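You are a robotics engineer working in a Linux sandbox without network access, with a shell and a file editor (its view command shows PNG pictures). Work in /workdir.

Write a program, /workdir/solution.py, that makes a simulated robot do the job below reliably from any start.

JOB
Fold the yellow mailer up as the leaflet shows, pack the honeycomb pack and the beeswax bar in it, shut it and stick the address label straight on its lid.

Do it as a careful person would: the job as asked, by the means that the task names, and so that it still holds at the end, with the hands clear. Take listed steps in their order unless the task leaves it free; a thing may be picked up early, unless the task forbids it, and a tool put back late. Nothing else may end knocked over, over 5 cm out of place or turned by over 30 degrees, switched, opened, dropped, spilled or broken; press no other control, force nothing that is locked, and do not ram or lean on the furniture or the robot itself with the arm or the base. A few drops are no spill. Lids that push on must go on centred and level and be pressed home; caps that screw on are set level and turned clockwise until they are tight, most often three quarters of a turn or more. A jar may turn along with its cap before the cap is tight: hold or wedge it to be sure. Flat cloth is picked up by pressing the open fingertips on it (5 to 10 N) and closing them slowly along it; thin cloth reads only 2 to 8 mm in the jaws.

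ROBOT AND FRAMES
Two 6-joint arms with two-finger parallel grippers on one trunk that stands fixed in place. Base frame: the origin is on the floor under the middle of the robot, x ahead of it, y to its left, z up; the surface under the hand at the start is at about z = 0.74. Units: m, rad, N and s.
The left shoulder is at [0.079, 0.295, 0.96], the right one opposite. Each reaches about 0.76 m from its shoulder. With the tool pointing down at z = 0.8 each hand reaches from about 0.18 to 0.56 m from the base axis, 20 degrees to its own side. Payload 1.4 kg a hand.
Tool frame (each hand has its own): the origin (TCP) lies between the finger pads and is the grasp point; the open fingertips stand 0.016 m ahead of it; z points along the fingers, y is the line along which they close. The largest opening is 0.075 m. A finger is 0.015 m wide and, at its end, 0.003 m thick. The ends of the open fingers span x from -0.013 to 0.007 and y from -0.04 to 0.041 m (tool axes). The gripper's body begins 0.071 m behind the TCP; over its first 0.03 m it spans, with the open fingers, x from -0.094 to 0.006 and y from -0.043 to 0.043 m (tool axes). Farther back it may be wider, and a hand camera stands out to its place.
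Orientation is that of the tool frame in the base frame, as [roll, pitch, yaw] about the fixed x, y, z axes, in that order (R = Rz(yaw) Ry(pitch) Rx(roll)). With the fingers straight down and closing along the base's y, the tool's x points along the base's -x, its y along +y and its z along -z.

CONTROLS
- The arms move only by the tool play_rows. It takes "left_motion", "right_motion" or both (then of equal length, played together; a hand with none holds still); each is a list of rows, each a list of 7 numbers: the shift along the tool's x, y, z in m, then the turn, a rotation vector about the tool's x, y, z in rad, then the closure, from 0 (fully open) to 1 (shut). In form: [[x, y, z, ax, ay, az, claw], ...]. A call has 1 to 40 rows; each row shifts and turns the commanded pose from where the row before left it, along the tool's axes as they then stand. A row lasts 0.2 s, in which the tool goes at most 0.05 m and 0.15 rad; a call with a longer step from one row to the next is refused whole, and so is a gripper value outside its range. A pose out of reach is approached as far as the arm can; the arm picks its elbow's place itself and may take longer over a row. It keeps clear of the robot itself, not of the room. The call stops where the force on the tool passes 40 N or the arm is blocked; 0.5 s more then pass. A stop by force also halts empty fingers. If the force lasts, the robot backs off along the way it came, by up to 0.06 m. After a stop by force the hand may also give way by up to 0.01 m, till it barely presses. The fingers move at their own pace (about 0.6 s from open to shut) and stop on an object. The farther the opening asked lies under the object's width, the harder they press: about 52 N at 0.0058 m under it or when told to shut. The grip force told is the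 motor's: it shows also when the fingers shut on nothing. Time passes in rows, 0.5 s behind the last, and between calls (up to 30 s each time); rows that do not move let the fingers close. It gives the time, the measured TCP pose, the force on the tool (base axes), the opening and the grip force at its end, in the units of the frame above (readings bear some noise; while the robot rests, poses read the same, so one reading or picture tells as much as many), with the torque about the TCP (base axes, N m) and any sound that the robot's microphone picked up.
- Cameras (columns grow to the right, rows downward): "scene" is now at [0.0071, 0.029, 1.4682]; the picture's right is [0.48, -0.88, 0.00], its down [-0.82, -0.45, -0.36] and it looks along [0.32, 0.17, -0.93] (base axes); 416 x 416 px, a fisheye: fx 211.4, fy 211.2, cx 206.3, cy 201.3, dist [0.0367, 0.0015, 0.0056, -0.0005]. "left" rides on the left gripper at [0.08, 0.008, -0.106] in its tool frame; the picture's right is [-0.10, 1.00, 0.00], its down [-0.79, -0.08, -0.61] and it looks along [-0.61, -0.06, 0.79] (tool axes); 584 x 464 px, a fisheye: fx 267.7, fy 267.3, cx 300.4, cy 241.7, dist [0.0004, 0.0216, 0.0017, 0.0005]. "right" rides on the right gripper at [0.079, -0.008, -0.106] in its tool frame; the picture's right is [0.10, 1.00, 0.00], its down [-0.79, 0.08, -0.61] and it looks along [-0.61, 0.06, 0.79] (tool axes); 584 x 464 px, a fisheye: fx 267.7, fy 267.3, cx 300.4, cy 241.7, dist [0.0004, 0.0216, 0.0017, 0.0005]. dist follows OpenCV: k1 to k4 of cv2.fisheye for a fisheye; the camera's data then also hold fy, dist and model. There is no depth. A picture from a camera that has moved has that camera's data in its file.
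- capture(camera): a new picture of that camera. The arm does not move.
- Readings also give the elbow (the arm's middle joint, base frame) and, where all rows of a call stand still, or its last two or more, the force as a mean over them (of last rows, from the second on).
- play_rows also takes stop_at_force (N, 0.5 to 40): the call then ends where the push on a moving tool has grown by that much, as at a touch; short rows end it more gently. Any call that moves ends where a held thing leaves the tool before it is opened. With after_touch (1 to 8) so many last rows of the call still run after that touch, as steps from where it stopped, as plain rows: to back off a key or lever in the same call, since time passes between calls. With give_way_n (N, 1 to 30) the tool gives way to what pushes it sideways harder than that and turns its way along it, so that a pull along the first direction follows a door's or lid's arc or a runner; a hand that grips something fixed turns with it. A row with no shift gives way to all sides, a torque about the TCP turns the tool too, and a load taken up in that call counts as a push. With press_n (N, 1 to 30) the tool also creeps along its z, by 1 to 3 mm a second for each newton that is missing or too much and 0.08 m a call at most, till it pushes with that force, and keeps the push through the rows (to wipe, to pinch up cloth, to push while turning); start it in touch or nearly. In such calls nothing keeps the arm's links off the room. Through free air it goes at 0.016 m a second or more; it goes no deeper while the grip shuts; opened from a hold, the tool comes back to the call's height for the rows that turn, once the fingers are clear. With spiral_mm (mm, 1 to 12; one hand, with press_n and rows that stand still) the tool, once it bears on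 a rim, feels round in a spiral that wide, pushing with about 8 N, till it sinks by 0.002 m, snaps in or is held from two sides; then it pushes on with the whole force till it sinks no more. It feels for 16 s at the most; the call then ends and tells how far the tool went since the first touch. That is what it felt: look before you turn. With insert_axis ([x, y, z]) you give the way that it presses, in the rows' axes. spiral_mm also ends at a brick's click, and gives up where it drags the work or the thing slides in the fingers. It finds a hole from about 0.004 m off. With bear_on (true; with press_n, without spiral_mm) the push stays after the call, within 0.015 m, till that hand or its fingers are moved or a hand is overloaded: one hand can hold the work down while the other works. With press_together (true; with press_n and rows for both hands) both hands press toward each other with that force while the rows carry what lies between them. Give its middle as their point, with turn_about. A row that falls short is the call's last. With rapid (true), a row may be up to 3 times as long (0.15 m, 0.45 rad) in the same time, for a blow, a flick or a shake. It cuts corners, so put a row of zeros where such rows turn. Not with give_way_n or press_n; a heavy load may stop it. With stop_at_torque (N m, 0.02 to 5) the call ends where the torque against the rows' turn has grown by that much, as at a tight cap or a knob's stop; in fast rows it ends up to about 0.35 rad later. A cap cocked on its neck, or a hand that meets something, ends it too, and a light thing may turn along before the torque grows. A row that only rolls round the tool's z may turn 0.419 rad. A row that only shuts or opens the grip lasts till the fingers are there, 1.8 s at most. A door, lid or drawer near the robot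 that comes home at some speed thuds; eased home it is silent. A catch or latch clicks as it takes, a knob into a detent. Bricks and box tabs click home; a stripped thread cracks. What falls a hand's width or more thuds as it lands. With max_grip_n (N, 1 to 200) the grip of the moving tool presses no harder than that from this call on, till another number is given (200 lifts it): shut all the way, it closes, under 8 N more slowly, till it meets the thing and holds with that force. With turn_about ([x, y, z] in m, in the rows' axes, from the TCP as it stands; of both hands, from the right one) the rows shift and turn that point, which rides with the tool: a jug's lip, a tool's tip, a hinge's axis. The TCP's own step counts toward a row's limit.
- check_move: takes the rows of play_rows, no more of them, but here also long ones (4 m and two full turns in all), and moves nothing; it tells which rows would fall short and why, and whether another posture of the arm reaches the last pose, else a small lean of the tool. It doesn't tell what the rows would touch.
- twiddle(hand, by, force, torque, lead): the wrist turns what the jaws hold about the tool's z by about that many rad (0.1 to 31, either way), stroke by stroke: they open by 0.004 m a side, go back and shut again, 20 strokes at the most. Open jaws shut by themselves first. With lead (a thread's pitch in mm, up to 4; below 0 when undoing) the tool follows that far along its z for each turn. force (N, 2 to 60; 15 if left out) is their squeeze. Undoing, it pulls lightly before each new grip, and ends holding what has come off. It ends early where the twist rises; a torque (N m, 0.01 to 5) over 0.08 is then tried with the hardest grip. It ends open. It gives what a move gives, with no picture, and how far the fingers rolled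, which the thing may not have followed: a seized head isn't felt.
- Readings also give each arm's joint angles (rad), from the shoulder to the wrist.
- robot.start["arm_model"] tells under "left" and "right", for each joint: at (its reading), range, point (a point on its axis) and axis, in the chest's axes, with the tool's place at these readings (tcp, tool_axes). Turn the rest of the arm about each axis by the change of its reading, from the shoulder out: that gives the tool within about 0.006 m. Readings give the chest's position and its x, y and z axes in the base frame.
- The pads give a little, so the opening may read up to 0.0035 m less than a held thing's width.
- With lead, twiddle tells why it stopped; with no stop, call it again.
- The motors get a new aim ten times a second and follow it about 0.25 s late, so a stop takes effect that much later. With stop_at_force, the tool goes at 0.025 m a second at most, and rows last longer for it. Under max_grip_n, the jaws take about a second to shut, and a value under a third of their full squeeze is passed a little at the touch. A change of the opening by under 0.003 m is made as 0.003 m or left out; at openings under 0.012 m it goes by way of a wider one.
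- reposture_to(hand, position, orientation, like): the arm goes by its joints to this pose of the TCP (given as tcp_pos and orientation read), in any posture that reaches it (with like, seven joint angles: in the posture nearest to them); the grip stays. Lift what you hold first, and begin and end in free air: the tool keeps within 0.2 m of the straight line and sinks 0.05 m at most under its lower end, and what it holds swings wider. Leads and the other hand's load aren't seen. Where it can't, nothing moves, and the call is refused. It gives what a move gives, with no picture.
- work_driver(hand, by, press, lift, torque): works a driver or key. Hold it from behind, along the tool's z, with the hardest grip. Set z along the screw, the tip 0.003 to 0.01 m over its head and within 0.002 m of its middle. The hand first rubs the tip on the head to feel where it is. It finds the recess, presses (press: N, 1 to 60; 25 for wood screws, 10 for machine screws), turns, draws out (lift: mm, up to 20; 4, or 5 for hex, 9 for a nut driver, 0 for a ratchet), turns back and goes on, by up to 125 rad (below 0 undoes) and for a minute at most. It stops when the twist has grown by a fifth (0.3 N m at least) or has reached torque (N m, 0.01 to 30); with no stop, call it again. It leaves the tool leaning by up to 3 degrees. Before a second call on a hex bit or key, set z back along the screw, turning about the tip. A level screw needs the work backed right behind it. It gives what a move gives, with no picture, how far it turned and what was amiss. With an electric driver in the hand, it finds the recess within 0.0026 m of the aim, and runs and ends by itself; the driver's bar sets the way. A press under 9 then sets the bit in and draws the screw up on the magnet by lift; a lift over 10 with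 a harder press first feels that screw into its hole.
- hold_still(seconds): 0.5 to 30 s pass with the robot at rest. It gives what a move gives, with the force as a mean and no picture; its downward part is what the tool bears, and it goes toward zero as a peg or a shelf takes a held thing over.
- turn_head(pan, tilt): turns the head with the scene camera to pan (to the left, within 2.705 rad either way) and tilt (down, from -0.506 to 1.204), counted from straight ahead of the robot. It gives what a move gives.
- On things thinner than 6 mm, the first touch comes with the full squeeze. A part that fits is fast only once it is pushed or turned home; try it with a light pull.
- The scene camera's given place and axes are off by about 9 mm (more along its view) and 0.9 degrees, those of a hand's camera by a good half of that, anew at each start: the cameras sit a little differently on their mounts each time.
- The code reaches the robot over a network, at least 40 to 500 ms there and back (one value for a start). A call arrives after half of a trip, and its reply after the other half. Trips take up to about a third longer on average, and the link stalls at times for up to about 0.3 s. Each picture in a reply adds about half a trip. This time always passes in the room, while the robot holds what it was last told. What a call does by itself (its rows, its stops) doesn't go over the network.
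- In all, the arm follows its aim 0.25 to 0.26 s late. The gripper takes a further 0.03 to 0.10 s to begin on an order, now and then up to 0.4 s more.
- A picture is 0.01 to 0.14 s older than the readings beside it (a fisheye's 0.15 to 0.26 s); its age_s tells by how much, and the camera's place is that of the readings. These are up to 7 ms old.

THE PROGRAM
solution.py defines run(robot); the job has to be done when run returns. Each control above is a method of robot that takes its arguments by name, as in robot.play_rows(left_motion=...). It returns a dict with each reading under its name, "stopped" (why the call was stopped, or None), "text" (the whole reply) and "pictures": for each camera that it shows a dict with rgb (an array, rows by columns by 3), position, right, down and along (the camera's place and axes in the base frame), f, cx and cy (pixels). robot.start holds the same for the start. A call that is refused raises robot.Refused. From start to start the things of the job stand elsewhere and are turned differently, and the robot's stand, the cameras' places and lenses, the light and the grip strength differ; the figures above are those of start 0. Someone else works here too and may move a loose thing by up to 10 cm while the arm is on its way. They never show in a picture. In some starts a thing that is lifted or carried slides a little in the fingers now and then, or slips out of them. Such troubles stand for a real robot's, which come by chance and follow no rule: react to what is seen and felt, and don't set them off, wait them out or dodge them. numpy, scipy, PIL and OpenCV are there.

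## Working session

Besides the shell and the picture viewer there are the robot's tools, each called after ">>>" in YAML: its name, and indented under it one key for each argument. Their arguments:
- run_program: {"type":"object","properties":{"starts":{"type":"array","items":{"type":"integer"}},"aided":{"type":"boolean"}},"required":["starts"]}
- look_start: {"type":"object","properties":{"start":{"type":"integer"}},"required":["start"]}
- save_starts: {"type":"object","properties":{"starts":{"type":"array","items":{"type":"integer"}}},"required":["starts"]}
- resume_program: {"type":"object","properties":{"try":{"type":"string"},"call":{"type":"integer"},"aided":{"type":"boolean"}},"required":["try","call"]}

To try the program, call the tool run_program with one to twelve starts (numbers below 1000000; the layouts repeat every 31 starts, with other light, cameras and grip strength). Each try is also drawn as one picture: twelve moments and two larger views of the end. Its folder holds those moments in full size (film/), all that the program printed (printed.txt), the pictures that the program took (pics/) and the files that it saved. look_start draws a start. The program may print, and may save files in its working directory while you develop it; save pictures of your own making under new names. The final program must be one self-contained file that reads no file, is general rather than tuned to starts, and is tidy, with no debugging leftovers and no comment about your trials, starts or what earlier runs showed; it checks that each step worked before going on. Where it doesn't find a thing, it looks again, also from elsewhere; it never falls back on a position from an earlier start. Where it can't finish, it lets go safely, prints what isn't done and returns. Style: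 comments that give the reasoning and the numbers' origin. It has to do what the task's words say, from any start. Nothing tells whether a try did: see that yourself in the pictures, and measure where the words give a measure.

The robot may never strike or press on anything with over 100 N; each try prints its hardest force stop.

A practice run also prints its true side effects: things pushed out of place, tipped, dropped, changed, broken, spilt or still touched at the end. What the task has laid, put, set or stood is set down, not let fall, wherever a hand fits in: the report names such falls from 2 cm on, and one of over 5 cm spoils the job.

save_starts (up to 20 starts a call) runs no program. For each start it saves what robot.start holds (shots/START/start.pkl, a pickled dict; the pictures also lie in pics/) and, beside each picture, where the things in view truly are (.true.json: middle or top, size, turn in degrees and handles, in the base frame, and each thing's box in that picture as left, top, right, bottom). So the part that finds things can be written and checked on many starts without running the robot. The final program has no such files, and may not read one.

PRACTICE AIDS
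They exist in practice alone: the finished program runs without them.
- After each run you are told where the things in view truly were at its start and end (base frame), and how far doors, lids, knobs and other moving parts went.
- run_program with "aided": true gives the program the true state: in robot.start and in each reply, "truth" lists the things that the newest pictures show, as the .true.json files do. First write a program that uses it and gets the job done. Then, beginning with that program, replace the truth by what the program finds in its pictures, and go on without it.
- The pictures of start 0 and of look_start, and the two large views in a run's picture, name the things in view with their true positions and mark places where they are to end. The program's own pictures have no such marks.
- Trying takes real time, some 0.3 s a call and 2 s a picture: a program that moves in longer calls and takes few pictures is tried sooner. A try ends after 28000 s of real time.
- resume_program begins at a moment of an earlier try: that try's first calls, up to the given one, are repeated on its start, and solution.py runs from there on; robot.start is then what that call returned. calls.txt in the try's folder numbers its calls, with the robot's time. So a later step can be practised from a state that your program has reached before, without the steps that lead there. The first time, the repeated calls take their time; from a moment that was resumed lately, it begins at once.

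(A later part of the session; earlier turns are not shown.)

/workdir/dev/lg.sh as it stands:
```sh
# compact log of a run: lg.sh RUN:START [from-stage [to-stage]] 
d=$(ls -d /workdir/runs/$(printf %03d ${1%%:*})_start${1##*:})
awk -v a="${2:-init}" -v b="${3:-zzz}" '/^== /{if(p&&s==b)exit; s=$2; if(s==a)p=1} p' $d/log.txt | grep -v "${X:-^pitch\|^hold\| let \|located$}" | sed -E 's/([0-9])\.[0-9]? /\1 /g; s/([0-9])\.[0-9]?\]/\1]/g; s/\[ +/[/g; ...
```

```bash
cd /workdir/dev; sed -n 401,840p p_ops.py
```

```text
        self.show("tipped", "left", "right")
        self.rig.go("right", *[tipped(a) for a in np.linspace(angle, 20, 4)], step=0.02)
        self.rig.go("left", pin.but(push=np.zeros(3)), pin.but(UP * 0.035, push=np.zeros(3)))
        self.rig.go("right", *[tipped(a) for a in np.linspace(20, 0, 4)], step=0.015)
        self.show("laid", "right")
        box.angles["front"] = 16
        self.let_go("right")

    def front(self):
        near, angle = 45.5, 152
        marks = [(0, 64, 0, 25, 50), (0, near, 0, 25, 50), (45, near, 0, 20), (90, near), (130, near), (angle, near)]
        arc = self.swing("left", "front", (-62, -59), -X, 18, marks)
        self.park("left")
        self.hold("right", [(40, 22), (60, 22)], [arc(*mark) for mark in marks], [{"front": a} for a in np.linspace(0, angle, 16)])
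        before = arc(*marks[0]).but(UP * 0.004)
        self.travel("left", before.but(UP * 0.025))
        self.rig.go("left", before, step=0.01)
        self.against("left", arc(0, near + 2, 1, 25, 50).but(UP * 0.004), step=0.008)
        self.show("under", "left")
        self.against("left", *[arc(a, near, 3, 25 - a / 8, 50 - a / 2, min(a / 5, 3)).but(UP * 0.003) for a in range(0, 37, 6)], step=0.01)
        self.show("raised", "left")
        self.over_fold("left", "front", arc, near, angle, 4)

    def front_ear(self, side):
        """The ear stands in the air, so the hand pinches it and turns it with the wrist. The wall is held a little short
        of upright, which keeps the ear's lower edge off the floor."""
        box, s, name, last = self.box, SIGN[side], side + " front ear", 156

        def aim(angle, opening=0):
            p, R = box.on(name, (s * 130.7, -96, 0), {"front": 87, name: angle})
            x, z = R[:, 0] * -s, R[:, 1]
            return Aim(p, np.c_[x, cross(z, x), z], claw(opening))

        # the wrist's range may not reach back to the ear's angle; the closing jaws then turn the ear the first bit
        astride = lambda angle: aim(angle, 45).but(p=aim(-3).p)
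        first = self.room(side, beside=[], but=[name, "front"]).best(range(-3, 40, 3), lambda a: [astride(a)])
        self.hold(OTHER[side], [(-s * 40, 22), (-s * 60, 22)], [astride(first)] + [aim(a, 15) for a in np.linspace(30, last, 13)], [{name: a} for a in (45, 90)])
        self.pinch(side, astride(first), shut=aim(first))
        for angles in ((first, 60), (60, 120), (120, last)):
            self.rig.go(side, *[aim(a) for a in np.linspace(*angles, 5)], step=0.01, turn=0.14)
            self.show("ear", side)
        self.rig.wait(SETTLE)
        self.rig.go(side, *[aim(a) for a in np.linspace(last, 90, 6)], step=0.015, turn=0.14)
        box.angles[name] = 90
        self.let_go(side, 0.03)

    def raise_back(self):
        box = self.box
        least = max(self.least_pitch(side) for side in HANDS)
        steps = int(np.ceil(90 / (52 - least)))
        turn, side = 90 / steps, HANDS[steps % 2]
        first = max(least, 47 - turn)
        self.park()
        for back in np.arange(steps) * turn:
            self.pinch(side, self.on_ear(side, back, first, 30))
            if back:
                self.let_go(OTHER[side])
                self.park(OTHER[side])
            self.rig.go(side, *[self.on_ear(side, back + b, first + b, 0).but(push=-UP * 5) for b in np.linspace(0, turn, 9)], step=0.012)
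            box.angles["back"] = back + turn
            self.show("up", side)
            side = OTHER[side]
        self.bear_down("right")

    def bear_down(self, hand):
        """A hand that pinches a side of the box presses it down, and twists so as to press the far side down too."""
        aim = self.arms[hand].aim
        self.rig.go(hand, aim.but(R=rot(self.box.R @ Y * -SIGN[hand] * 0.06) @ aim.R, push=-UP * 10), rest=1)
        self.show("bear", hand)

    def astride(self, side, x, z, lean, opening):
        s = SIGN[side]
        R = self.box.R @ tool(-s * X, -Y, lean, 30)
        return Aim(self.box.p(s * x, -14, z), R, claw(opening), fingertip(R, self.box.R @ (-s * X), opening))

    def roll(self, side):
        box, s, arm = self.box, SIGN[side], self.arms[side]
        aim = lambda *at: self.astride(side, *at)
        self.travel(side, aim(232, 34, 35, 0))
        path = [(213, 7, 35, 0), (206, 22, 35, 0), (194, 35, 35, 0), (178, 47, 35, 0), (150, 68, 38, 0), (120, 82, 40, 15), (98, 84, 40, 35),
                (78, 78, 40, 50), (64, 62, 40, 52), (60, 48, 30, 46), (59, 34, 15, 42), (61, 24, 0, 39), (73, 15, 0, 27)]
        self.rig.go(side, aim(227, 7, 35, 0), step=0.012)
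        self.show("beside", side)
        for part in (path[:4], path[4:8], path[8:]):
            self.rig.go(side, *[aim(*at) for at in part], step=0.008)
            self.show(str(part[-1][:2]), side)
        for z in (10, 8, 8):
            self.rig.go(side, aim(76, z + 1, 0, 26), aim(94.5, z, 0, 0), step=0.004, rest=3, max_grip_n=200)
            self.show("shut", side)
            if arm.width < 0.0105:
                break
        self.rig.go(side, aim(94.5, z, 0, 0), rest=2, max_grip_n=7)
        self.show("eased", side)
        self.rig.go(side, aim(94.5, 4, 0, 0).but(push=arm.aim.R[:, 2] * 18), step=0.004, rest=2)
        self.show("wiped", side)
        self.rig.go(side, aim(94.5, 6, 0, 0))
        self.rig.go(side, aim(82, 7, 0, 25), rest=2, max_grip_n=200)
        self.show("open", side)
        self.rig.go(side, aim(82, 75, 0, 25), rest=1)
        # the fingertips' long edge goes across the wall's top and presses its high inner edge down
        top = Aim(box.p(s * 92, -10, 61), box.R @ tool(Y, s * X), 1)
        self.rig.go(side, top.but(UP * 0.012), rest=1)
        self.rig.go(side, top, top.but(push=-UP * 15), step=0.005, rest=2)
        self.show("pressed", side)
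        self.rig.go(side, top, top.but(UP * 0.015))
        self.show("off", side)
        box.angles.update({f"{side} {name}": 90 for name in ("outer", "top", "inner")})

    def on_wall(self, side):
        return Aim(self.box.p(SIGN[side] * 94.5, -14, 34), self.box.R @ tool(X, -Y, 0, 30), claw(35))

    def pinch_wall(self, side):
        self.pinch(side, self.on_wall(side), 0.045)

    def carry(self, hand, x, y, yaw):
        """Slide the box by the hand that pinches it."""
        old, new, aim = self.box, self.box.at(x, y, yaw), self.on_wall(hand).but(claw=1)
        self.rig.go(hand, aim, aim.but(p=new.p(*old.local(aim.p)), R=new.R @ old.R.T @ aim.R), step=0.012, turn=0.05, rest=1)
        self.box = new
        self.show("carried", hand)

    def grips(self, thing, opening):
        """Ways to hold a thing across its width, by pitch and by the side the camera is on."""
        return {(pitch, way): Aim(thing.p(0, 0, 7), rz(thing.yaw) @ tool(Y, way * X, 0, pitch), claw(opening), TIP + [0.006, 0, 0])
                for pitch in range(0, 41, 8) for way in (1, -1)}

    def pressing(self, points):
        """Ways to press on some points with the shut fingertips, upright hands first."""
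        poses = []
        for yaw in range(-120, 121, 20):
            for pitch in (0, 15, 30, 42):
                for lean in (0, -15, 15, -30, 30, -42, 42):
                    R = tool(rz(yaw) @ Y, rz(yaw) @ -X, lean, pitch)
                    if R[2, 2] < -0.63:
                        poses.append([Aim(p, R, 1, TIP + [0.006, -0.003 * np.sign(R[2, 1]), 0]) for p in points])
        return sorted(poses, key=lambda aims: round(aims[0].R[2, 2], 3))

    def nudge(self, name):
        """Draw a thing that no grip reaches toward the middle of the left arm's range, with a fingertip on its top."""
        thing, shoulder = self.things[name], self.arms["left"].point[0]
        top = thing.p(0, 0, thing.size[2])
        free = self.table.clearance([self.box] + [other for key, other in self.things.items() if key not in (name, "table")])
        ends = [top + rz(turn) @ X * far for turn in range(0, 360, 15) for far in (0.05, 0.08, 0.11)]
        end = min(ends, key=lambda p: abs(np.linalg.norm((p - shoulder)[:2]) - 0.37) + 0.1 * np.linalg.norm(p - top)
                  + 5 * max(0.05 - look_up(np.minimum(free, self.table.inside), np.linspace(top, p, 8)[3:]).min(), 0))
        aims = self.room("left", but=[name]).best(self.pressing([top + UP * 0.025, top, end, end + UP * 0.025]))
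        if aims is None:
            raise Unfinished(f"the {name} lies out of reach")
        push = 6 * (SLIDING * unit(end - top) - UP)
        self.travel("left", aims[0])
        self.rig.go("left", aims[1], aims[1].but(push=-UP * 6), aims[1].but(push=push), aims[2].but(push=push), aims[2].but(push=-UP * 6), *aims[2:], step=0.012)
        self.things[name] = thing.at(*end[:2], thing.yaw)
        self.show("nudged", "left")

    def take(self, name, goal, over):
        """Grip a thing so that it can be put at the goal. Gives the aim for that, or None."""
        arm, thing = self.arms["left"], self.things[name]
        takes, puts = self.grips(thing, 75), self.grips(goal, thing.size[1] + 10)
        room = self.room("left", but=[name])
        choice = room.best(((a, b) for a in takes for b in puts if a[0] == b[0]),
                           lambda c: [takes[c[0]], puts[c[1]], takes[c[0]].but(UP * 0.045), puts[c[1]].but(UP * over)])
        if room.left < 0.3:
            self.nudge(name)
            return None
        print("grip", choice)
        # a last look from just above, since the thing may have been moved meanwhile
        self.travel("left", takes[choice[0]].but(UP * 0.045), rest=1)
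        seen = self.spot(self.eyes.view("left"), name, 0.04)
        if seen is None or np.any(np.greater(apart(seen, thing, 180), (0.02, 15))):
            return None
        seen.yaw = thing.yaw + (seen.yaw - thing.yaw + 90) % 180 - 90
        take = self.grips(seen, 75)[choice[0]]
        self.rig.go("left", take.but(UP * 0.04), take, step=0.012, rest=1)
        self.rig.go("left", take.but(claw=1), rest=5, max_grip_n=25)
        self.show("taken", "left")
        if abs(arm.width * 1000 - thing.size[1] + 2) > 5:
            self.rig.go("left", take, take, take, take.but(UP * 0.045), step=0.015, max_grip_n=200)
            return None
        del self.things[name]
        arm.load = (seen.points() - take.tip()) @ take.R + TIP
        return puts[choice[1]]

    def shift(self, name, goal, over):
        """Set a thing down at a goal, coming from a height over it."""
        arm = self.arms["left"]
        holds = lambda: arm.width * 1000 > goal.size[1] - 7
        for _ in range(6):
            put = self.take(name, goal, over)
            if put:
                self.rig.go("left", arm.aim.but(UP * 0.015), step=0.012)
                if holds():
                    self.travel("left", put.but(UP * over, claw=1))
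                    self.show("over", "left")
                if holds():
                    self.rig.go("left", put.but(UP * 0.012, claw=1), step=0.015)
                    self.rig.go("left", put.but(claw=1), step=0.005, rest=1)
                    self.show("down", "left")
                arm.load = Arm.load
                if holds():
                    self.things[name] = goal
                    self.rig.go("left", put, rest=2, max_grip_n=200)
                    self.rig.go("left", put.but(UP * max(over, 0.04)), step=0.015)
                    return
                self.rig.go("left", arm.aim.but(UP * 0.04), max_grip_n=200)
            self.stow("left")
            self.find(name)
        raise Unfinished(f"the {name} could not be moved")

    def pack(self):
        for name, x in (("bar", 42), ("pack", -30)):
            spot = self.box.p(x, 4, CARD)
            self.shift(name, Thing(*spot[:2], self.box.yaw + 90, self.things[name].size, spot[2]), 0.072)

    def on_lid(self, side, x, y, z, opening):
        """The hand comes from its own side, with the blades' sloping edges about upright, astride the plane of the upright lid."""
        return Aim(self.box.p(SIGN[side] * x, y, z), self.box.R @ tool(Y, SIGN[side] * X, 0, 50), claw(opening), TIP - [0.006, 0, 0])

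    def wing(self, side):
        """The front finger goes round the wing's crease; the other then lies behind the lid, and the jaws finish the fold."""
        box, s, holder = self.box, SIGN[side], OTHER[side]

        def aim(angle, force=0.0, reach=35):
            c, n = np.cos(np.radians(angle)), np.sin(np.radians(angle))
            y = 59 - reach * n - CARD / 2
            opening = min(55, 59 + CARD / 2 - y + (167 - angle) / 3.5)
            return self.on_lid(side, 87 + reach * c, y + opening / 2, 136, opening).but(push=box.R @ [-s * n, -c, 0] * force)

        def both(*path):
            grip = self.arms[holder].aim
            back = [grip.but(push=-aim.push, twist=cross(aim.push, aim.p - grip.p)) for aim in path]
            self.rig.move({side: path, holder: back}, step=0.008)
            self.show("wing", side, holder)

        self.pinch(holder, self.on_lid(holder, 55, 59, 160, 40), 0.075)
        self.travel(side, aim(-16, 0, 75))
        self.rig.go(side, aim(-35, 0, 43), step=0.015)
        both(aim(-12, 1.5), aim(8, 3), aim(35, 3))
        both(aim(65, 3), aim(95, 3))
        both(aim(120, 3), aim(140, 3))
        both(aim(155, 2), aim(167, 0, 34))
        self.rig.wait(4)
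        self.show("held", side)
        both(aim(150, 0, 31), aim(125, 0, 30), aim(100, 0, 30))
        both(aim(60, 0, 33), aim(30, 0, 60))
        box.angles[side + " wing"] = 96
        self.let_go(holder, 0.075)

    def tuck(self):
        box = self.box
        R = box.R @ tool(-X, -Y, 30, 10)
        rim = Aim(box.p(94.5, -25, 61), R, 1, TIP + [0.006, -0.003 * np.sign(R[2, 1]), 0])
        self.travel("right", rim.but(UP * 0.015))
        self.rig.go("right", rim, rim.but(push=-UP * 10), step=0.006, rest=1)
        self.show("hold", "right")
        grip = self.on_lid("left", 45, 59, 205, 40)
        turned = lambda angle: grip.but(claw=1).turned(box.p(0, 59, 174), rot(box.R @ X * np.radians(angle)))
        last = self.room("left", but=["tuck"]).best(range(86, 59, -2), lambda a: [turned(a)])
        print("tuck to", last)
        self.pinch("left", grip, 0.04)
        self.rig.go("left", *[turned(a) for a in np.linspace(0, last, 10)], step=0.012)
        self.show("tuck", "left")
        self.rig.wait(4)
        box.angles["tuck"] = 0.63 * (last - 13)
        self.rig.go("left", *[turned(a) for a in np.linspace(last, box.angles["tuck"], 5)], step=0.015)
        self.let_go("left", 0.04)

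    def close(self):
        box, lean = self.box, 12

        def cup(lid, tuck, reach, spare=0.0, moment=180.0, off=0.0):
            p, _ = box.on("tuck", (-25, 231.7 + reach, -CARD / 2 - off), {"lid": lid, "tuck": tuck})
            R = box.R @ tool(Y, -X, lean, 15)
            depth = reach * np.sin(np.radians(tuck))
            opening = (depth + CARD / 2 * (1 - np.cos(np.radians(tuck))) + spare) / np.cos(np.radians(lid - lean))
            return Aim(p, R, claw(opening), fingertip(R, box.R @ -Y, opening), -UP * moment / 40)

        def press(lid, reach, force=0.0, off=0.0):
            R = box.R @ tool(Y, -X, 3, 15)
            p, _ = box.on("lid", (-25, 117 + reach, -CARD / 2 - off), {"lid": lid})
            return Aim(p, R, claw(72), fingertip(R, box.R @ Y, 72), -UP * force)

        self.travel("left", cup(0, 40, 43, 20, 0, 14))
        bias = np.zeros(3)

        def steer(*path, gain=0.8):
            nonlocal bias
            self.rig.go("left", *[aim.but(bias) for aim in path], step=0.008)
            self.show(f"cup {bias * 1000 @ box.R} {box.local(path[-1].p)}", "left")
            bias = np.clip(bias + gain * (path[-1].p - self.arms["left"].where()), -0.035, 0.035) * [1, 1, 0]

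        steer(*[cup(*at) for at in ((0, 40, 43, 20, 0), (13, 47, 43, 18, 70), (17, 55, 43, 15, 150), (20, 65, 42, 12), (24, 80, 41, 9), (28, 92, 40, 5))], gain=0)
        for at in ((32, 100, 39, 0), (37, 106, 38, -2), (42, 112, 37, -3), (46, 117, 36, -3), (50, 120, 35, -3), (53, 120, 35, -3), (59, 120, 34, -3), (65, 118, 33, -3), (70, 114, 32, -3)):
            steer(cup(*at))
        bias *= 0.5
        steer(press(71, 62, 2))
        steer(press(80, 64, 3))
        self.rig.go("left", press(90, 66, 6), step=0.005, rest=3)
        self.show("home", "left")
        self.rig.go("left", press(90, 66), press(90, 66, 0, 35), step=0.01, rest=3)
        box.angles.update(lid=90, tuck=90)
        self.show("shut", "left")
        self.park()
        self.show("parked")

    def drag(self, poses, force=8.0):
        """Slide the blank through some poses. One hand's fingertips cannot turn it, so both hands press, far apart."""
        spots = self.box.spots()
        tracks = np.array([placed(spots, box) for box in poses])
        free = self.table.clearance([self.things["feeder"], self.things["label"]])
        spare = np.minimum(look_up(self.table.inside, tracks).min(0) - 0.02, look_up(free, tracks).min(0) - 0.09)
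        cost = {}
        for hand, arm in self.arms.items():
            reach = np.linalg.norm((tracks - arm.point[0])[..., :2], axis=2)
            cost[hand] = np.maximum(reach.max(0) - 0.46, 0) ** 2 * 8 - 10 * np.minimum.reduce([spare, reach.min(0) - 0.27, tracks[..., 0].min(0) - 0.28, spare * 0])
        between = (tracks[:, :, None, 1] - tracks[:, None, :, 1]).min(0)
        score = np.minimum(between, 0.22) - 0.1 * between - cost["left"][:, None] - cost["right"]
        chosen = dict(zip(HANDS, np.unravel_index(np.argmax(score), score.shape)))
        paths = {}
        for hand in HANDS:
            make = lambda pitch: [Aim(p, tool(SIGN[hand] * Y, -X, 15, pitch), 1, TIP + [0.006, -0.003 * SIGN[hand], 0]) for p in tracks[:, chosen[hand]]]
            paths[hand] = self.room(hand, beside=[]).best(make(pitch) for pitch in range(0, 51, 3))
        # the hand that is in the other's way goes first
        for hand in sorted(HANDS, key=lambda hand: np.linalg.norm(self.arms[hand].aim.p - paths[OTHER[hand]][0].p)):
            self.travel(hand, paths[hand][0].but(UP * 0.02))
        self.look()
        if np.any(np.greater(apart(self.box, poses[0]), (0.008, 3))):
            return
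        self.rig.move({h: [p[0], p[0].but(push=-UP * force)] for h, p in paths.items()}, step=0.01)
        self.show("press", *HANDS)

        def pull(a, b):
            # the table's friction is fed forward, or the soft arms would trail by a centimetre or two; the fingers bend by 4 mm more
            way = (b.p - a.p) / max(np.linalg.norm(b.p - a.p), 0.002)
            return b.but(way * 0.004, push=(SLIDING * way - UP) * force)

        self.rig.move({hand: [pull(a, b) for a, b in zip(path, path[1:])] for hand, path in paths.items()}, step=0.012, rest=1)
        self.box = goal = poses[-1]
        self.show("dragged", *HANDS)
        # the card creeps under the fingertips and falls a tenth behind; on the last stroke the hands go on by what is missing
        ends = {hand: path[-1] for hand, path in paths.items()}
        for _ in range(3 * np.all(np.less(apart(goal, self.stations[0]), (0.001, 0.1)))):
            if not self.glance() or np.all(np.less(apart(self.box, goal), (0.004, 1.2))) or np.any(np.greater(apart(self.box, goal), (0.04, 15))):
                break
            before, ends = ends, {hand: aim.but(p=goal.p(*self.box.local(aim.p))) for hand, aim in ends.items()}
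            self.rig.move({hand: [pull(before[hand], aim)] for hand, aim in ends.items()}, step=0.008, rest=1)
            self.box = goal
            self.show("steered", *HANDS)
        self.rig.move({hand: [aim.but(push=-UP * force), aim, aim.but(UP * 0.03)] for hand, aim in ends.items()})

    def on_label(self, label, way, y, z, tilt, opening=0):
        """The hand at a label's free end, pointing along it and down by tilt, one finger over the other."""
        return Aim(label.p(0, y, z), rz(label.yaw) @ tool(Y, way * X, 90 - tilt), claw(opening))

    def address(self):
        """The label's place on the shut lid."""
        x, y, top = self.box.p(21, 0, 61.5)
        return Thing(x, y, self.box.yaw, THINGS["label"][0], top)

    def peel(self):
        """The label's end stands out over the feeder's bar: the lower finger goes under it, and the hand draws it off upward."""
        arm = self.arms["right"]

        def path(label, way, tilt):
            # the open lower finger is to pass 9 mm clear of the label's end; shut, it stays 5 mm over the bar
            low = (16 * np.cos(np.radians(tilt)) - 7) / np.sin(np.radians(tilt))
            aims = [self.on_label(label, way, y, z, tilt, opening) for y, z, opening in
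                    ((-24, low, 44), (-24, 5, 20), (-24, 7, 0), (-25, 10, 0), (-30, 25, 0), (-35, 50, 0), (-35, 90, 0))]
            return [aims[0].but(-aims[0].R[:, 2] * 0.04)] + aims

        for _ in range(4):
            self.stow()
            self.find("feeder")
            label, feeder = self.find("label"), self.things["feeder"]
            label.yaw += 180 * (rz(label.yaw)[:2, 1] @ [feeder.x - label.x, feeder.y - label.y] < 0)
            choice = self.room("right", but=["label", "feeder"]).best(
                ((way, tilt) for tilt in (45, 50, 40, 55, 35, 60, 65) for way in (1, -1)),
                lambda c: path(label, *c)[::2] + path(label, *c)[-1:] + [self.on_label(self.address(), c[0], -25, 10, 40)])
            print("peel", choice)
            if choice is None:
                raise Unfinished("the label lies out of reach")
            self.travel("right", path(label, *choice)[0], rest=2)
            seen = self.spot(self.eyes.view("right"), "label", 0.04)
            if seen and np.all(np.less(apart(seen, label, 180), (0.015, 10))):
                seen.yaw = label.yaw + (seen.yaw - label.yaw + 90) % 180 - 90
                aims = path(seen, *choice)
                self.rig.go("right", *aims[:2], step=0.012, rest=1)
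                self.show("at", "right")
                for aim in aims[2:4]:
                    self.rig.go("right", aim, rest=1)
                    self.show("shut", "right")
                self.rig.go("right", *aims[4:], step=0.006, rest=1)
                self.show("peeled", "right")
                del self.things["label"]
                return choice[0]
        raise Unfinished("the label could not be peeled off")

    def lay(self, way):
        """The far end goes down first and sticks; the hand then lowers the rest, and the other hand pins it while the fingers leave."""
        arm, place, tilt = self.arms["right"], self.address(), 40
        # the label in the hand: its shift across, how far it stands out of the fingers, its turn and its droop
        held = np.array([0, 66, 0, 4.0])

        def grip(z, hover=0.0):
            y = 40 - np.sqrt(held[1] ** 2 - 1.15 * z * z)
            aim = self.on_label(place, way, y, z + hover, tilt)
            normal = aim.R[:, 1] * np.sign(aim.R[2, 1])
            return aim.but(place.p(-held[0], 0, 0) - place.p(0, 0, 0), R=rot(normal * -np.radians(held[2])) @ aim.R)

        def sheet(x):
            tip, R = arm.pose()
            axes = np.c_[cross(R[:, 2], R[:, 1] * np.sign(R[2, 1])), R[:, 2], R[:, 1] * np.sign(R[2, 1])]
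            return [tip + (block((-25, 25), (x[1] - 80, x[1]), (0, 0.2)) @ (rz(x[2]) @ rx(-x[3])).T + [x[0], 0, 0]) @ axes.T / 1000]

        steep = lambda: held[1] * np.sin(np.radians(tilt + held[3])) * 0.97
        room = self.room("left", beside=[grip(8).but(claw=claw(14))], but=["lid", "tuck", "left wing", "right wing"])
        dab = room.best((Aim(place.p(0, 24, 0), self.box.R @ tool(rz(yaw) @ Y, rz(yaw) @ -X, 0, pitch), 1, TIP + [0.006, 0, 0])
                         for pitch in (30, 40, 50) for yaw in (0, -15, -30)), lambda aim: [aim, aim.but(-aim.R[:, 2] * 0.05)])
        self.travel("left", dab.but(-dab.R[:, 2] * 0.11 + self.box.R @ Y * 0.02, claw=0))
        self.travel("right", grip(steep(), 15), rest=2)
        view = self.eyes.view("left")
        change, _, found = view.fit(lambda x: sheet(held + x), [4, 5, 8, 8], "white", (25, 15, 8, 4, 2))
        held += change
        self.measured(view, sheet(held), held, found)
        self.rig.go("right", grip(steep(), 15), grip(steep()), grip(25), grip(10), step=0.004, rest=1)
        self.show("laid", "right")
        self.rig.go("left", dab.but(-dab.R[:, 2] * 0.02), rest=1)
        self.rig.go("left", dab, dab.but(push=-UP * 12), step=0.005, rest=2)
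        self.show("dab", "left")
        free = arm.aim.but(arm.aim.R[:, 1] * np.sign(arm.aim.R[2, 1]) * 0.006, claw=claw(12))
        self.rig.go("right", free, rest=2)
        self.rig.go("right", free.but(self.box.R @ -Y * 0.04), step=0.004)
        self.show("back", "right")
        self.park("right")
        self.rig.go("left", dab, dab.but(UP * 0.015))
        for y in (10, -3, -15, -26, -35, 35):
            spot = dab.but(p=place.p(0, y, 0))
            self.rig.go("left", spot.but(UP * 0.012), spot, spot.but(push=-UP * 10), step=0.008, rest=2)
            self.show("dab", "left")
            self.rig.go("left", spot, spot.but(UP * 0.012))
        self.stow()
```

```bash
cd /workdir/dev; cat x_dev.py e.py dry.py
```

```text
import pickle, os, base64, io, zlib, traceback
np.set_printoptions(precision=1, suppress=True, linewidth=170)
_log=open('log.txt','w')
def print(*a):
    _log.write(' '.join(str(x) for x in a)+'\n'); _log.flush()
def pname(n):
    n=n[14:]
    return {'front wall':'front','back wall':'back','tuck flap':'tuck'}.get(n) or n.replace('lid wing','wing').replace('wall top','top').replace(' wall','')
def short(n): return n if ' ' not in n else n[0].upper()+''.join(w[0] for w in n.split()[1:])
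class Dev:
    gauge=(0j,1+0j); things={}; first=0; true=None; shown={}; rec=[]; calls=0; job=None; extra=''
def read_truth(reply):
    T=reply.get('truth')
    if not T: return
    if Dev.true is None: Dev.true=Box(0,0,0)
    T=[dict(t) for t in T]
    for t in T:
        for k in('centre','pivot'):
            if k in t: c=Dev.gauge[0]+Dev.gauge[1]*complex(*t[k][:2]); t[k]=[round(c.real,4),round(c.imag,4),t[k][2]]
        if 'yaw' in t: t['yaw']=round(t['yaw']+np.degrees(np.angle(Dev.gauge[1])),1)
    B=Dev.true; P=[];Q=[]
    for t in T:
        if t['name']=='yellow mailer': B.x,B.y=t['centre'][:2]; B.yaw=t['yaw']; B.tilt=t['tilt']; P.append((0,0)); Q.append(t['centre'][:2])
        elif 'now' in t: B.angles[pname(t['name'])]=t['now']
        else:
            for n in THINGS:
                if t['name'].endswith(n) and 'centre' in t:
                    o=Dev.things.get(n); Dev.things[n]=t
                    if o and n!='label' and Dev.job and n in Dev.job.things and np.linalg.norm(np.subtract(o['centre'],t['centre']))>0.004: print('  MOVED',n,o['centre'],o['yaw'],'->',t['centre'],t['yaw'],t['tilt'])
    fr=B.frames()
    for t in T:
        if 'now' in t:
            n=pname(t['name']); R,o=fr[n]; a=PANELS[n][1]
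            if n in('front','back','lid','tuck') or n.split()[1] in('outer','top','inner'): P.append((R@[*a,0]+o)[:2]/1000); Q.append(t['pivot'][:2])
    if len(P)>=4:
        P=np.array(P)@[1,1j];Q=np.array(Q)@[1,1j]; r=np.sum((Q-Q.mean())*np.conj(P-P.mean())); r/=abs(r); o=Q.mean()-r*P.mean()
        B.x,B.y,B.yaw=o.real,o.imag,np.degrees(np.angle(r))
def snap(job,q,w):
    b=Dev.true or job.box
    if b: Dev.rec.append(dict(q=q,w=w,box=(b.x,b.y,b.yaw,dict(b.angles)),tag=job.tag))
class Spy:
    def __init__(s,r): s.r=r; s.start=r.start; s.Refused=r.Refused
    def __getattr__(s,n):
        def f(**k):
            o=getattr(s.r,n)(**k); Dev.calls+=1; read_truth(o)
            for l in o['text'].split('\n'):
                if any(w in l for w in('sound','heard','click','thud','slip','left the')): print('  >>',l[:200])
            if Dev.job and n!='capture':
                for q,w in o.get('trace',[({h:np.array(o[h+'_joint angles'])[JOINTS] for h in HANDS},{h:o[h+'_grip_width'] for h in HANDS})]): snap(Dev.job,q,w)
            return o
        return f
def show(job,tag,*hands):
    B=Dev.true
    if B is None: return
    o=[f'{len(Dev.rec)-1} {tag}']; M=job.box
    for h in hands:
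        a=job.arms[h]; o.append(f"{h[0]}:{M.local(a.where())} lag{M.R.T@(a.where()-a.aim.p)*1000} F{M.R.T@a.force}"+(f" w{a.width*1000:.1f} g{job.rig.reply[h+'_finger_force']:.0f}" if job.rig.reply[h+'_finger_force']>1 else ''))
    d=M.local(B.p(0,0,0)); dy=(B.yaw-M.yaw+180)%360-180
    if np.hypot(*d[:2])>1.5 or abs(dy)>0.7: o.append(f'M({d[0]:.0f},{d[1]:.0f},{dy:.0f})')
    if getattr(B,'tilt',0): o.append(f'tilt{B.tilt}')
    for n,v in B.angles.items():
        if abs(v-Dev.shown.get(n,0))>=1.5: o.append(f'{short(n)}={v:.0f}'); Dev.shown[n]=v
    print(*o)
Job.show=show
wrap=lambda a,m=360:(a+m/2)%m-m/2
def seen(job,view,box,found):
    B=Dev.true
    if B is None: print('  look',round(box.x*1000),round(box.y*1000),round(box.yaw,1),f'found{found:.2f}'); return
    e=B.local(box.p(0,0,0)); m=job.box.local(B.p(0,0,0))
    print(f'  look ({B.x*1000:.0f},{B.y*1000:.0f},{B.yaw:.0f}) err({e[0]:.1f},{e[1]:.1f},{wrap(box.yaw-B.yaw):.1f}) found{found:.2f} moved({m[0]:.0f},{m[1]:.0f},{wrap(B.yaw-job.box.yaw):.0f})',
          *[f'{short(n)}{box.angles[n]:.0f}/{B.angles[n]:.0f}' for n in PANELS if abs(box.angles[n]-B.angles[n])>8])
    Dev.views.append(dict(tag=job.tag,lens={k:v for k,v in view.lens.items()},p=view.p,R=view.R,true=(B.x,B.y,B.yaw,dict(B.angles)),belief=(job.box.x,job.box.y,job.box.yaw,dict(job.box.angles)),q={h:(a.q,a.width) for h,a in job.arms.items()}))
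def spotted(job,view,name,thing,score,found):
    t=Dev.things.get(name)
    print(f'  spot {view.source[0]} {name} ({thing.x*1000:.0f},{thing.y*1000:.0f},{thing.yaw:.0f}) score{score:.2f} found{found:.2f}',
          f"err({(thing.x-t['centre'][0])*1000:.1f},{(thing.y-t['centre'][1])*1000:.1f},{wrap(thing.yaw-t['yaw'],180):.1f})" if t else '')
def measured(job,view,bodies,held,found):
    t=Dev.things.get('label')
    print('  held',held,f'found{found:.2f}',bodies[0].mean(0)*1000,t and (t['centre'],t['yaw'],t['tilt']))
Job.seen=seen;Job.spotted=spotted;Job.measured=measured;Dev.views=[]
_cal=Job.calibrate
def calibrate(job,count):
    _cal(job,count);B=Dev.true;print('  cal',len(job.eyes.sights),'res',np.sqrt(np.mean(job.eyes.res**2)).round(2),'worst',np.sqrt(np.mean(job.eyes.res**2,1)).max().round(2))
    if B:
        r=np.exp(1j*np.radians(job.box.yaw-B.yaw));o=complex(job.box.x,job.box.y)-r*complex(B.x,B.y);print('  gauge',round((job.box.x-B.x)*1000,1),round((job.box.y-B.y)*1000,1),round(wrap(job.box.yaw-B.yaw),1))
        Dev.gauge=(o+r*Dev.gauge[0],r*Dev.gauge[1]);Dev.things={};job.rig.wait(0.5)
Job.calibrate=calibrate
class Saver(pickle.Pickler):
    def persistent_id(s,o):
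        if isinstance(o,Spy): return 'robot'
        if isinstance(o,type) and globals().get(o.__name__) is o and o.__module__==Job.__module__: return o.__name__
        if isinstance(o,np.ndarray) and o.ndim==3 and o.dtype==np.uint8: return 'None'
        if isinstance(o,View): return 'None'
class Loader(pickle.Unpickler):
    def persistent_load(s,n): return s.robot if n=='robot' else globals().get(n)
def save_state(job,name):
    f=io.BytesIO(); Saver(f).dump(dict(gauge=Dev.gauge,true=Dev.true,things=Dev.things,shown=Dev.shown,job=job))
    pickle.dump(dict(calls=Dev.calls,data=zlib.compress(f.getvalue())),open(f'state_{name}.pkl','wb'))
EXPECT=dict(rbe=['right back ear'],lbe=['left back ear'],lfe=['left front ear'],rfe=['right front ear'],front=['front'],lr=['left inner'],rr=['right inner'],rw=['right wing'],lw=['left wing'])
def run(robot):
    global RUN
    t0=time.time(); robot=Spy(robot)
    if STATE and robot.start['time']>0:
        RUN,st=STATE[min(STATE,key=lambda t:abs(t-robot.start['time']))]; st=pickle.loads(base64.b64decode(st)); L=Loader(io.BytesIO(zlib.decompress(st['data']))); L.robot=robot; d=L.load()
        Dev.gauge=d.get('gauge',Dev.gauge); Dev.first=Dev.calls=st['calls']; Dev.true,Dev.things,Dev.shown,job=d['true'],d['things'],d['shown'],d['job']
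    else: job=Job(robot)
    Dev.job=job
    try:
        for name,f in stages(job):
            if name not in RUN: continue
            save_state(job,name); job.tag=name; print('==',name,job.rig.reply['time'],Dev.calls,round(time.time()-t0)); f()
            if Dev.true and name in EXPECT:
                bad=[(k,Dev.true.angles[k]) for k in EXPECT[name] if Dev.true.angles[k]<70]
                if bad: print('FAILED',bad); break
        else: print('== DONE',job.rig.reply['time'],Dev.calls,round(time.time()-t0))
        save_state(job,'end')
    except Exception as e:
        print('FAILED',repr(e)); print(traceback.format_exc()[-900:] if not isinstance(e,Unfinished) else '')
    finally:
        pickle.dump(dict(rec=Dev.rec,err={h:a.err for h,a in job.arms.items()}),open('rec.pkl','wb')); pickle.dump(Dev.views,open('views.pkl','wb'))
def stages(job):
    def init():
        for h in HANDS: job.rig.anchor(h)
        job.rig.robot.turn_head(pan=0,tilt=1.2)
    def L(f,*a): return lambda:(job.look(),f(*a))
    def survey(): job.survey(); job.make_room()
    def shift():
        b=job.stations[1];job.pinch_wall('left'); job.let_go('right'); job.park('right'); job.carry('left',b.x,b.y,b.yaw); job.bear_down('left')
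    def go():
        b=job.stations[2];job.carry('left',b.x,b.y,b.yaw);job.let_go('left');job.park()
    def peel(): job.way=job.peel()
    return [('init',init),('cal',lambda:job.calibrate(8)),('survey',survey),('bring',job.bring),('cal2',lambda:job.calibrate(6)),
      ('rbe',L(job.back_ear,'right')),('cf',L(job.crack_front)),('front',L(job.front)),('lfe',L(job.front_ear,'left')),('lbe',L(job.back_ear,'left')),
      ('lc',L(job.crack_side,'left')),('swap',L(job.park,'right')),('rfe',L(job.front_ear,'right')),('rc',L(job.crack_side,'right')),
      ('raise',L(job.raise_back)),('lr',L(job.roll,'left')),('shift',L(shift)),('rr',L(job.roll,'right')),('go',L(go)),('pack',L(job.pack)),
      ('rw',L(job.wing,'right')),('lw',L(job.wing,'left')),('tuck',L(job.tuck)),('close',L(job.close)),('label',L(peel)),('lay',lambda:job.lay(job.way)),('look',job.look)]
"""kinematic stand-in for the robot: checks reach, row limits and clearances"""
import sys,os,pickle,importlib.util,numpy as np
from scipy.spatial.transform import Rotation as Rot
os.makedirs('/tmp/dry',exist_ok=True);os.chdir('/tmp/dry')
def loadsol(path='/workdir/solution.py'):
    sp=importlib.util.spec_from_file_location('sol',path);m=importlib.util.module_from_spec(sp);sp.loader.exec_module(m);return m
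class Fake:
    dry=1
    class Refused(Exception): pass
    def __init__(s,S,start):
        s.S=S;s.start=start;s.r=dict(start,text='');s.t=0;s.n=0
        s.a={h:S.Arm(h,start) for h in('left','right')};s.w={h:0.075 for h in s.a};s.real={h:a.q for h,a in s.a.items()}
        row=S.Arm.row;s.plan={h:[] for h in s.a}
        def spy(a,aim):
            o=row(a,aim);s.plan[a.name].append((o,a.q_goal,aim));return o
        S.Arm.row=spy
    def load(s,job):
        for h,a in job.arms.items(): s.a[h].cmd=a.cmd;s.real[h]=s.a[h].q=a.q_goal;s.w[h]=0.075*(1-a.aim.claw);s.r.update({h+'_joint angles':list(np.insert(a.q_goal,2,0)),h+'_grip_width':s.w[h]})
    def play_rows(s,left_motion=None,right_motion=None,**k):
        s.n+=1;M={h:r for h,r in(('left',left_motion),('right',right_motion)) if r};n=len(left_motion or right_motion);assert n<=40;tr=[]
        for i in range(n):
            for h,rows in M.items():
                r=np.array(rows[i]);assert np.linalg.norm(r[:3])<=0.05 and np.linalg.norm(r[3:6])<=0.15 and 0<=r[6]<=1,r
                a=s.a[h];p,R=a.cmd;p=p+R@r[:3];R=R@s.S.rot(r[3:6]);a.cmd=(p,R);s.w[h]=0.075*(1-r[6])
                for o,q,aim in s.plan[h]:
                    if o is rows[i]: s.real[h]=q;a.last=aim
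            tr.append((dict(s.real),dict(s.w)))
        for h in M:
            a=s.a[h];q=list(s.real[h]);p,R=a.chain(s.real[h])[:2];q.insert(2,0);z=a.last.p[2]
            s.r.update({h+'_tcp_pos':list(p),h+'_orientation':list(Rot.from_matrix(R).as_euler('xyz')),h+'_joint angles':q,h+'_grip_width':s.w[h],h+'_wrist_force':list(np.array([0,0,max(0,(0.7425-z)*3000)])-a.last.push)})
            s.plan[h]=s.plan[h][-200:]
        s.t+=0.2*n+0.8;s.r.update(stopped=None,time=s.t);return dict(s.r,trace=tr[::-2][::-1])
    def reposture_to(s,**k): return dict(s.r)
    def hold_still(s,seconds): s.t+=seconds;return dict(s.r)
    def turn_head(s,**k): return dict(s.r)
    def capture(s,camera): return dict(s.r)
if __name__=='__main__':
    S=loadsol();f=Fake(S,pickle.load(open(f'/workdir/shots/{sys.argv[1]}/start.pkl','rb')))
    S.run(f);print('time',round(f.t),'calls',f.n)
    os.system('grep "reach" log.txt | head -12; python3 /workdir/dev/view.py /tmp/dry')
```

```bash
cd /workdir/dev; W=230 ./lg.sh 50:5 tuck; echo; echo ------; W=230 ./lg.sh 51:5 close; echo -----; tail -40 ../runs/045_start23/log.txt | cut -c1-220
```

```text
== tuck 713 340 821
 look (389,78,-91) err(4.8,3.6,-0.6) found0.92 moved(-6,-0,0) Rt95/82
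277 hold r:[100 -27 56] lag[6 -2 -4] F[1 -0 9] w0 g43 M(-4,-4,0) front=89
tuck to 78
280 pinched l:[-45 59 204] lag[-0 0 -0] F[-0 -0 -0] w2 g60 M(-5,-4,1)
281 tuck l:[-46 29 180] lag[-1 0 0] F[-4 -0 5] w2 g60 M(-5,-3,0) tuck=79
== close 739 351 853
 look (389,78,-91) err(3.1,2.8,-0.8) found0.73 moved(-5,-4,1) Lt93/83 Rt95/82
287 cup [0 0 0] [-25 -15 183] l:[-25 -13 180] lag[-0 1 -2] F[2 5 2] M(-3,-3,1) lid=15 tuck=59
288 cup [0 0 0] [-25 -27 155] l:[-27 -31 152] lag[-2 -3 -2] F[2 3 4] M(-3,-3,1) lid=25 tuck=78
289 cup [0 0 0] [-25 -30 141] l:[-27 -36 138] lag[-2 -6 -3] F[2 1 4] M(-3,-3,1) lid=30 tuck=86
290 cup [0 0 0] [-25 -31 131] l:[-28 -41 128] lag[-3 -9 -2] F[1 0 4] w42 g2 M(-3,-3,1) lid=36 tuck=88
291 cup [2 6 0] [-25 -34 121] l:[-28 -42 118] lag[-5 -14 -2] F[0 -2 6] w39 g2 M(-3,-3,1) lid=42 tuck=92
292 cup [4 12 0] [-25 -38 111] l:[-28 -43 108] lag[-7 -18 -3] F[-1 -4 7] w39 g3 M(-3,-3,1) lid=48 tuck=98
293 cup [6 16 0] [-25 -41 101] l:[-27 -45 98] lag[-9 -20 -3] F[-1 -4 8] w40 g3 M(-3,-2,1) lid=56 tuck=102
 MOVED pack [0.391, 0.106, 0.756] 179 -> [0.395, 0.106, 0.756] 178 0
294 cup [8 19 0] [-25 -44 91] l:[-27 -47 87] lag[-11 -21 -4] F[-1 -4 8] w43 g3 M(-3,1,-1) lid=64 tuck=96
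295 cup [10 21 0] [-25 -46 83] l:[-26 -46 83] lag[-12 -21 -0] F[-2 -7 17] w46 g2 M(-3,3,-1) lid=68 tuck=92
 MOVED pack [0.395, 0.106, 0.756] 177 -> [0.401, 0.105, 0.756] 175 0
296 cup [11 21 0] [-25 -48 74] l:[-25 -46 70] lag[-12 -20 -4] F[-2 -4 4] w50 g2 M(-1,7,-4) lid=76 tuck=82
== label 756 363 873
 look (399,76,-95) err(3.8,1.9,-0.2) found0.45 moved(-1,7,-4) lid0/76 tuck41/81 Rt93/82
 spot scene feeder (452,-97,173) score0.49 found0.25 err(-22.1,306.8,-84.7)
 spot scene feeder (474,-409,77) score0.65 found1.00 err(0.3,-5.4,-0.7)
 spot scene label (428,-400,78) score0.83 found1.00 err(-3.7,-3.6,0.1)
peel (1, 45)
 spot right label (430,-403,258) score0.87 found0.96 err(-1.7,-7.1,0.5)
302 at r:[469 44 81] lag[1 -2 -0] F[-0 -2 1] M(-4,-2,0) lid=42 tuck=55
303 shut r:[469 43 78] lag[1 -3 -1] F[0 -1 2] M(-4,-2,0)
304 shut r:[470 49 88] lag[2 3 5] F[-0 -1 3] w0 g60 M(-4,-2,0)
305 peeled r:[469 35 165] lag[2 -0 -0] F[-1 0 -2] w0 g60 M(-4,-2,0)
== lay 784 377 902
FAILED ValueError('need at least one array to concatenate')
 File "solution.py", line 1544, in lay
 room = self.room("left", beside=[grip(8).but(claw=claw(14))], but=PANELS)
 File "solution.py", line 964, in room
 [fold if isinstance(fold, np.ndarray) else self.box.standing(fold, but) for fold in folds] + [thing.points() for name, thing in self.things.items() if name not in but])
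 ~~~~~~~~~~~~~~~~~^^^^^^^^^^^
 File "solution.py", line 383, in standing
 points = np.vstack([FACES[name] @ R.T + t for name, (R, t) in self.frames(angles).items() if name not in but])
 return _nx.concatenate(arrs, 0, dtype=dtype, casting=casting)
 ~~~~~~~~~~~~~~~^^^^^^^^^^^^^^^^^^^^^^^^^^^^^^^^^^^^^^^
ValueError: need at least one array to concatenate


------
== close 739 351 0
 look (389,78,-91) err(3.1,2.6,-0.8) found0.72 moved(-5,-4,1) Lt93/83 Rt95/82
1 cup [0 0 0] [-25 -30 141] l:[-27 -36 139] lag[-2 -6 -2] F[0 -0 4] M(-3,-4,1) lid=29 tuck=86
2 cup [0 0 0] [-25 -31 131] l:[-27 -41 128] lag[-2 -9 -2] F[3 1 5] w43 g2 M(-3,-4,1) lid=36 tuck=89
 >> stopped in row 2 (left hand): the held thing left the tool; the commanded pose is now the measured one
stopped: stopped in row 2 (left hand): the held thing left the tool; the commanded pose is now the measured one []
7 cup [2 7 0] [-25 -33 121] l:[-27 -44 117] lag[-5 -18 -3] F[-2 -4 2] w40 g1 M(-3,-3,1) lid=45
8 cup [4 16 0] [-25 -35 111] l:[-27 -41 107] lag[-7 -22 -4] F[-2 -6 4] w38 g3 M(-3,-2,1) lid=50 tuck=100
 >> stopped in row 2 (left hand): the held thing left the tool; the commanded pose is now the measured one
stopped: stopped in row 2 (left hand): the held thing left the tool; the commanded pose is now the measured one []
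 >> stopped (left hand): the held thing left the tool; the commanded pose is now the measured one
 MOVED pack [0.394, 0.107, 0.756] 178 -> [0.402, 0.105, 0.756] 174 0
 MOVED bar [0.397, 0.036, 0.753] 178 -> [0.401, 0.033, 0.753] 175 0
13 cup [6 21 0] [-25 -35 104] l:[-28 -36 100] lag[-9 -22 -4] F[-0 -3 3] w35 g2 M(-2,6,-4) lid=58 tuck=94
14 cup [9 22 0] [-25 -36 98] l:[-27 -38 95] lag[-11 -24 -3] F[-0 -2 7] w36 g3 M(-2,7,-4) lid=62 tuck=90
15 cup [11 24 0] [-25 -38 93] l:[-27 -39 89] lag[-13 -25 -3] F[-3 -5 5] w39 g2 M(-1,7,-4) lid=65 tuck=88
 MOVED pack [0.403, 0.104, 0.756] 174 -> [0.408, 0.103, 0.756] 172 0
16 cup [13 25 0] [-25 -41 84] l:[-25 -38 80] lag[-13 -22 -3] F[-1 -3 4] w42 g2 M(0,11,-6) lid=71 tuck=84
17 cup [13 23 0] [-25 -44 74] l:[-24 -42 70] lag[-13 -20 -3] F[-2 -3 4] w47 g3 M(1,12,-7) lid=76 tuck=77
18 cup [13 21 0] [-25 -47 66] l:[-23 -45 63] lag[-11 -18 -2] F[-1 -2 3] M(0,12,-7) lid=80 tuck=70
19 cup [6 9 0] [-25 0 80] l:[-20 13 81] lag[-1 2 0] F[-1 -3 0] M(0,12,-7) lid=69 tuck=59
20 cup [2 -0 0] [-25 -3 71] l:[-20 3 72] lag[2 7 1] F[2 5 0] M(1,11,-6) lid=78 tuck=56
21 home l:[-23 -3 61] lag[1 3 1] F[1 2 5] M(0,11,-6) lid=86 tuck=51
22 shut l:[-24 -2 96] lag[0 4 0] F[0 1 -1] M(0,11,-6) lid=63
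25 parked M(-0,12,-7) lid=49
== label 782 378 49
 look (404,75,-98) err(6.3,2.7,0.2) found0.94 moved(-0,12,-7) lid89/49 tuck88/52 Lt91/83 Rt93/82
 spot scene feeder (475,-410,78) score0.65 found1.00 err(0.5,-5.6,-0.3)
 spot scene label (428,-400,78) score0.83 found1.00 err(-3.8,-3.7,0.1)
peel (1, 45)
 spot right label (431,-402,259) score0.86 found0.96 err(-1.1,-5.8,0.6)
29 at r:[461 61 80] lag[0 -1 -0] F[-1 -1 2] M(-6,-2,-0)
30 shut r:[461 60 78] lag[0 -2 -2] F[-0 -0 1] M(-6,-2,-0)
stopped: stopped in row 2 (right hand): the force on the tool passed its limit at 40 N (the readings are from after the stop); the commanded pose is now the measured one []
34 shut r:[463 63 84] lag[0 -0 -0] F[0 -1 -0] w0 g46 M(-6,-2,-0)
35 peeled r:[460 52 164] lag[0 -0 -0] F[0 0 -2] w0 g46 M(-6,-2,-0)
== lay 805 392 67
tight travel right lay 0.53 0.91
 held [0 66 0 4] found0.00 [414 44 843] ([0.439, -0.396, 0.815], (-93.0), 0)
38 laid r:[21 -21 74] lag[0 3 3] F[1 1 2] w0 g46 M(-6,-3,-0) lid=79
40 dab l:[18 22 58] lag[-2 -1 -2] F[-0 -0 12] w0 g44 M(-6,-3,-0) lid=86 tuck=49
42 back r:[20 -60 73] lag[-0 1 -3] F[-4 1 -1] M(-6,-3,-0)
45 dab l:[20 12 59] lag[-0 2 -1] F[-0 -1 9] w0 g44 M(-6,-10,-2)
47 dab l:[20 -0 59] lag[-0 2 -2] F[-1 -1 9] w0 g44 M(-6,-19,-4)
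49 dab l:[20 -12 59] lag[-0 2 -1] F[0 1 7] w0 g44 M(-6,-29,-6)
51 dab l:[19 -22 60] lag[-1 3 -1] F[0 0 7] w0 g44 M(-7,-38,-8)
53 dab l:[19 -31 60] lag[-1 3 -1] F[1 2 8] w0 g44 M(-7,-43,-10)
55 dab l:[11 26 52] lag[-9 -8 -8] F[0 0 1] w0 g44 M(-7,-43,-10) lid=54
== look 875 416 134
 look (364,81,-107) err(4.0,5.5,-0.9) found0.81 moved(-7,-43,-9) lid89/54 tuck89/48 Rt93/82
== DONE 875 417 135
-----
== close 500.2 226 0
-1 located
1 cup [0. 0. 0.] [-25.  -13.8 184. ] l:[-25.7 -12.  183. ] lag[-0.7  1.8 -1.1] F[1.1 4.3 3.1] lid=15 tuck=58
2 cup [0. 0. 0.] [-25.  -26.7 156. ] l:[-26.6 -30.8 155.5] lag[-1.6 -4.1 -0.5] F[2.2 2.8 4.3] lid=24 tuck=78
3 cup [0. 0. 0.] [-25.  -29.2 142.3] l:[-27.3 -35.8 142.2] lag[-2.3 -6.7 -0.1] F[0.8 0.1 4.9] lid=29 tuck=86
4 cup [0. 0. 0.] [-25.  -30.7 132.1] l:[-28.1 -39.1 131.7] lag[-3.1 -8.4 -0.4] F[1.7 1.8 6.2] w42.7 g2 lid=33 tuck=93
5 cup [2.2 5.8 0. ] [-25.  -33.6 122.4] l:[-27.8 -39.8 122.5] lag[ -5.  -12.1   0.1] F[-0.8 -3.   6.8] w40.0 g2 lid=39 tuck=98
6 cup [ 4.2 10.2  0. ] [-25.  -37.5 112.1] l:[-27.6 -41.4 110.5] lag[ -6.7 -14.1  -1.7] F[-0.6 -2.2  4.8] lid=46 tuck=105
7 cup [ 6.  12.9  0. ] [-25.  -41.  102.1] l:[-26.4 -42.4 100.8] lag[ -7.4 -14.3  -1.3] F[-1.2 -2.7  7.7] w41.1 g3 lid=50 tuck=113
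8 cup [ 7.  13.9  0. ] [-25.  -44.1  92.2] l:[-26.3 -44.   91.9] lag[ -8.2 -13.8  -0.2] F[-1.1 -2.6  7.8] w41.4 g3 lid=56 tuck=118
9 cup [ 7.8 13.8  0. ] [-25.  -45.8  83.9] l:[-26.5 -47.8  82.6] lag[ -9.4 -15.9  -1.3] F[-1.3 -4.2  7.8] w45.8 g3 lid=64 tuck=112
10 cup [ 8.9 15.3  0. ] [-25.  -47.5  75.6] l:[-26.6 -51.1  73.8] lag[-10.5 -18.9  -1.9] F[-1.7 -4.7  7.3] w49.5 g3 lid=72 tuck=106
11 cup [10.  17.8  0. ] [-25.  -48.5  67.3] l:[-25.9 -51.2  64.5] lag[-10.9 -20.4  -2.7] F[-2.8 -7.7  4.9] w53.9 g3 M(1,4,-1) lid=80 tuck=97
12 cup [5.3 9.8 0. ] [-25.    1.4  81.1] l:[-21.2   9.9  80.4] lag[-1.5 -1.2 -0.7] F[-2.1 -2.8  0.8] M(1,4,-1)
13 cup [2.7 3.8 0. ] [-25.   -3.3  72.1] l:[-24.8  -0.4  70.7] lag[-2.5 -0.9 -1.5] F[1.7 3.4 1.6] M(1,4,-1)
14 home l:[-25.   -4.   60.7] lag[ 0.   2.6 -0.4] F[-0.2  3.5  3.6] w72.2 g2 M(1,3,-1) lid=88 tuck=92
15 shut l:[-26.3  -4.7  95.4] lag[-1.3  1.6 -0.7] F[ 0.2  0.6 -1.8] M(1,3,-1)
18 parked M(1,3,-1)
== look 534.1 246 37
18 located M(1,3,-1)
18 end
```

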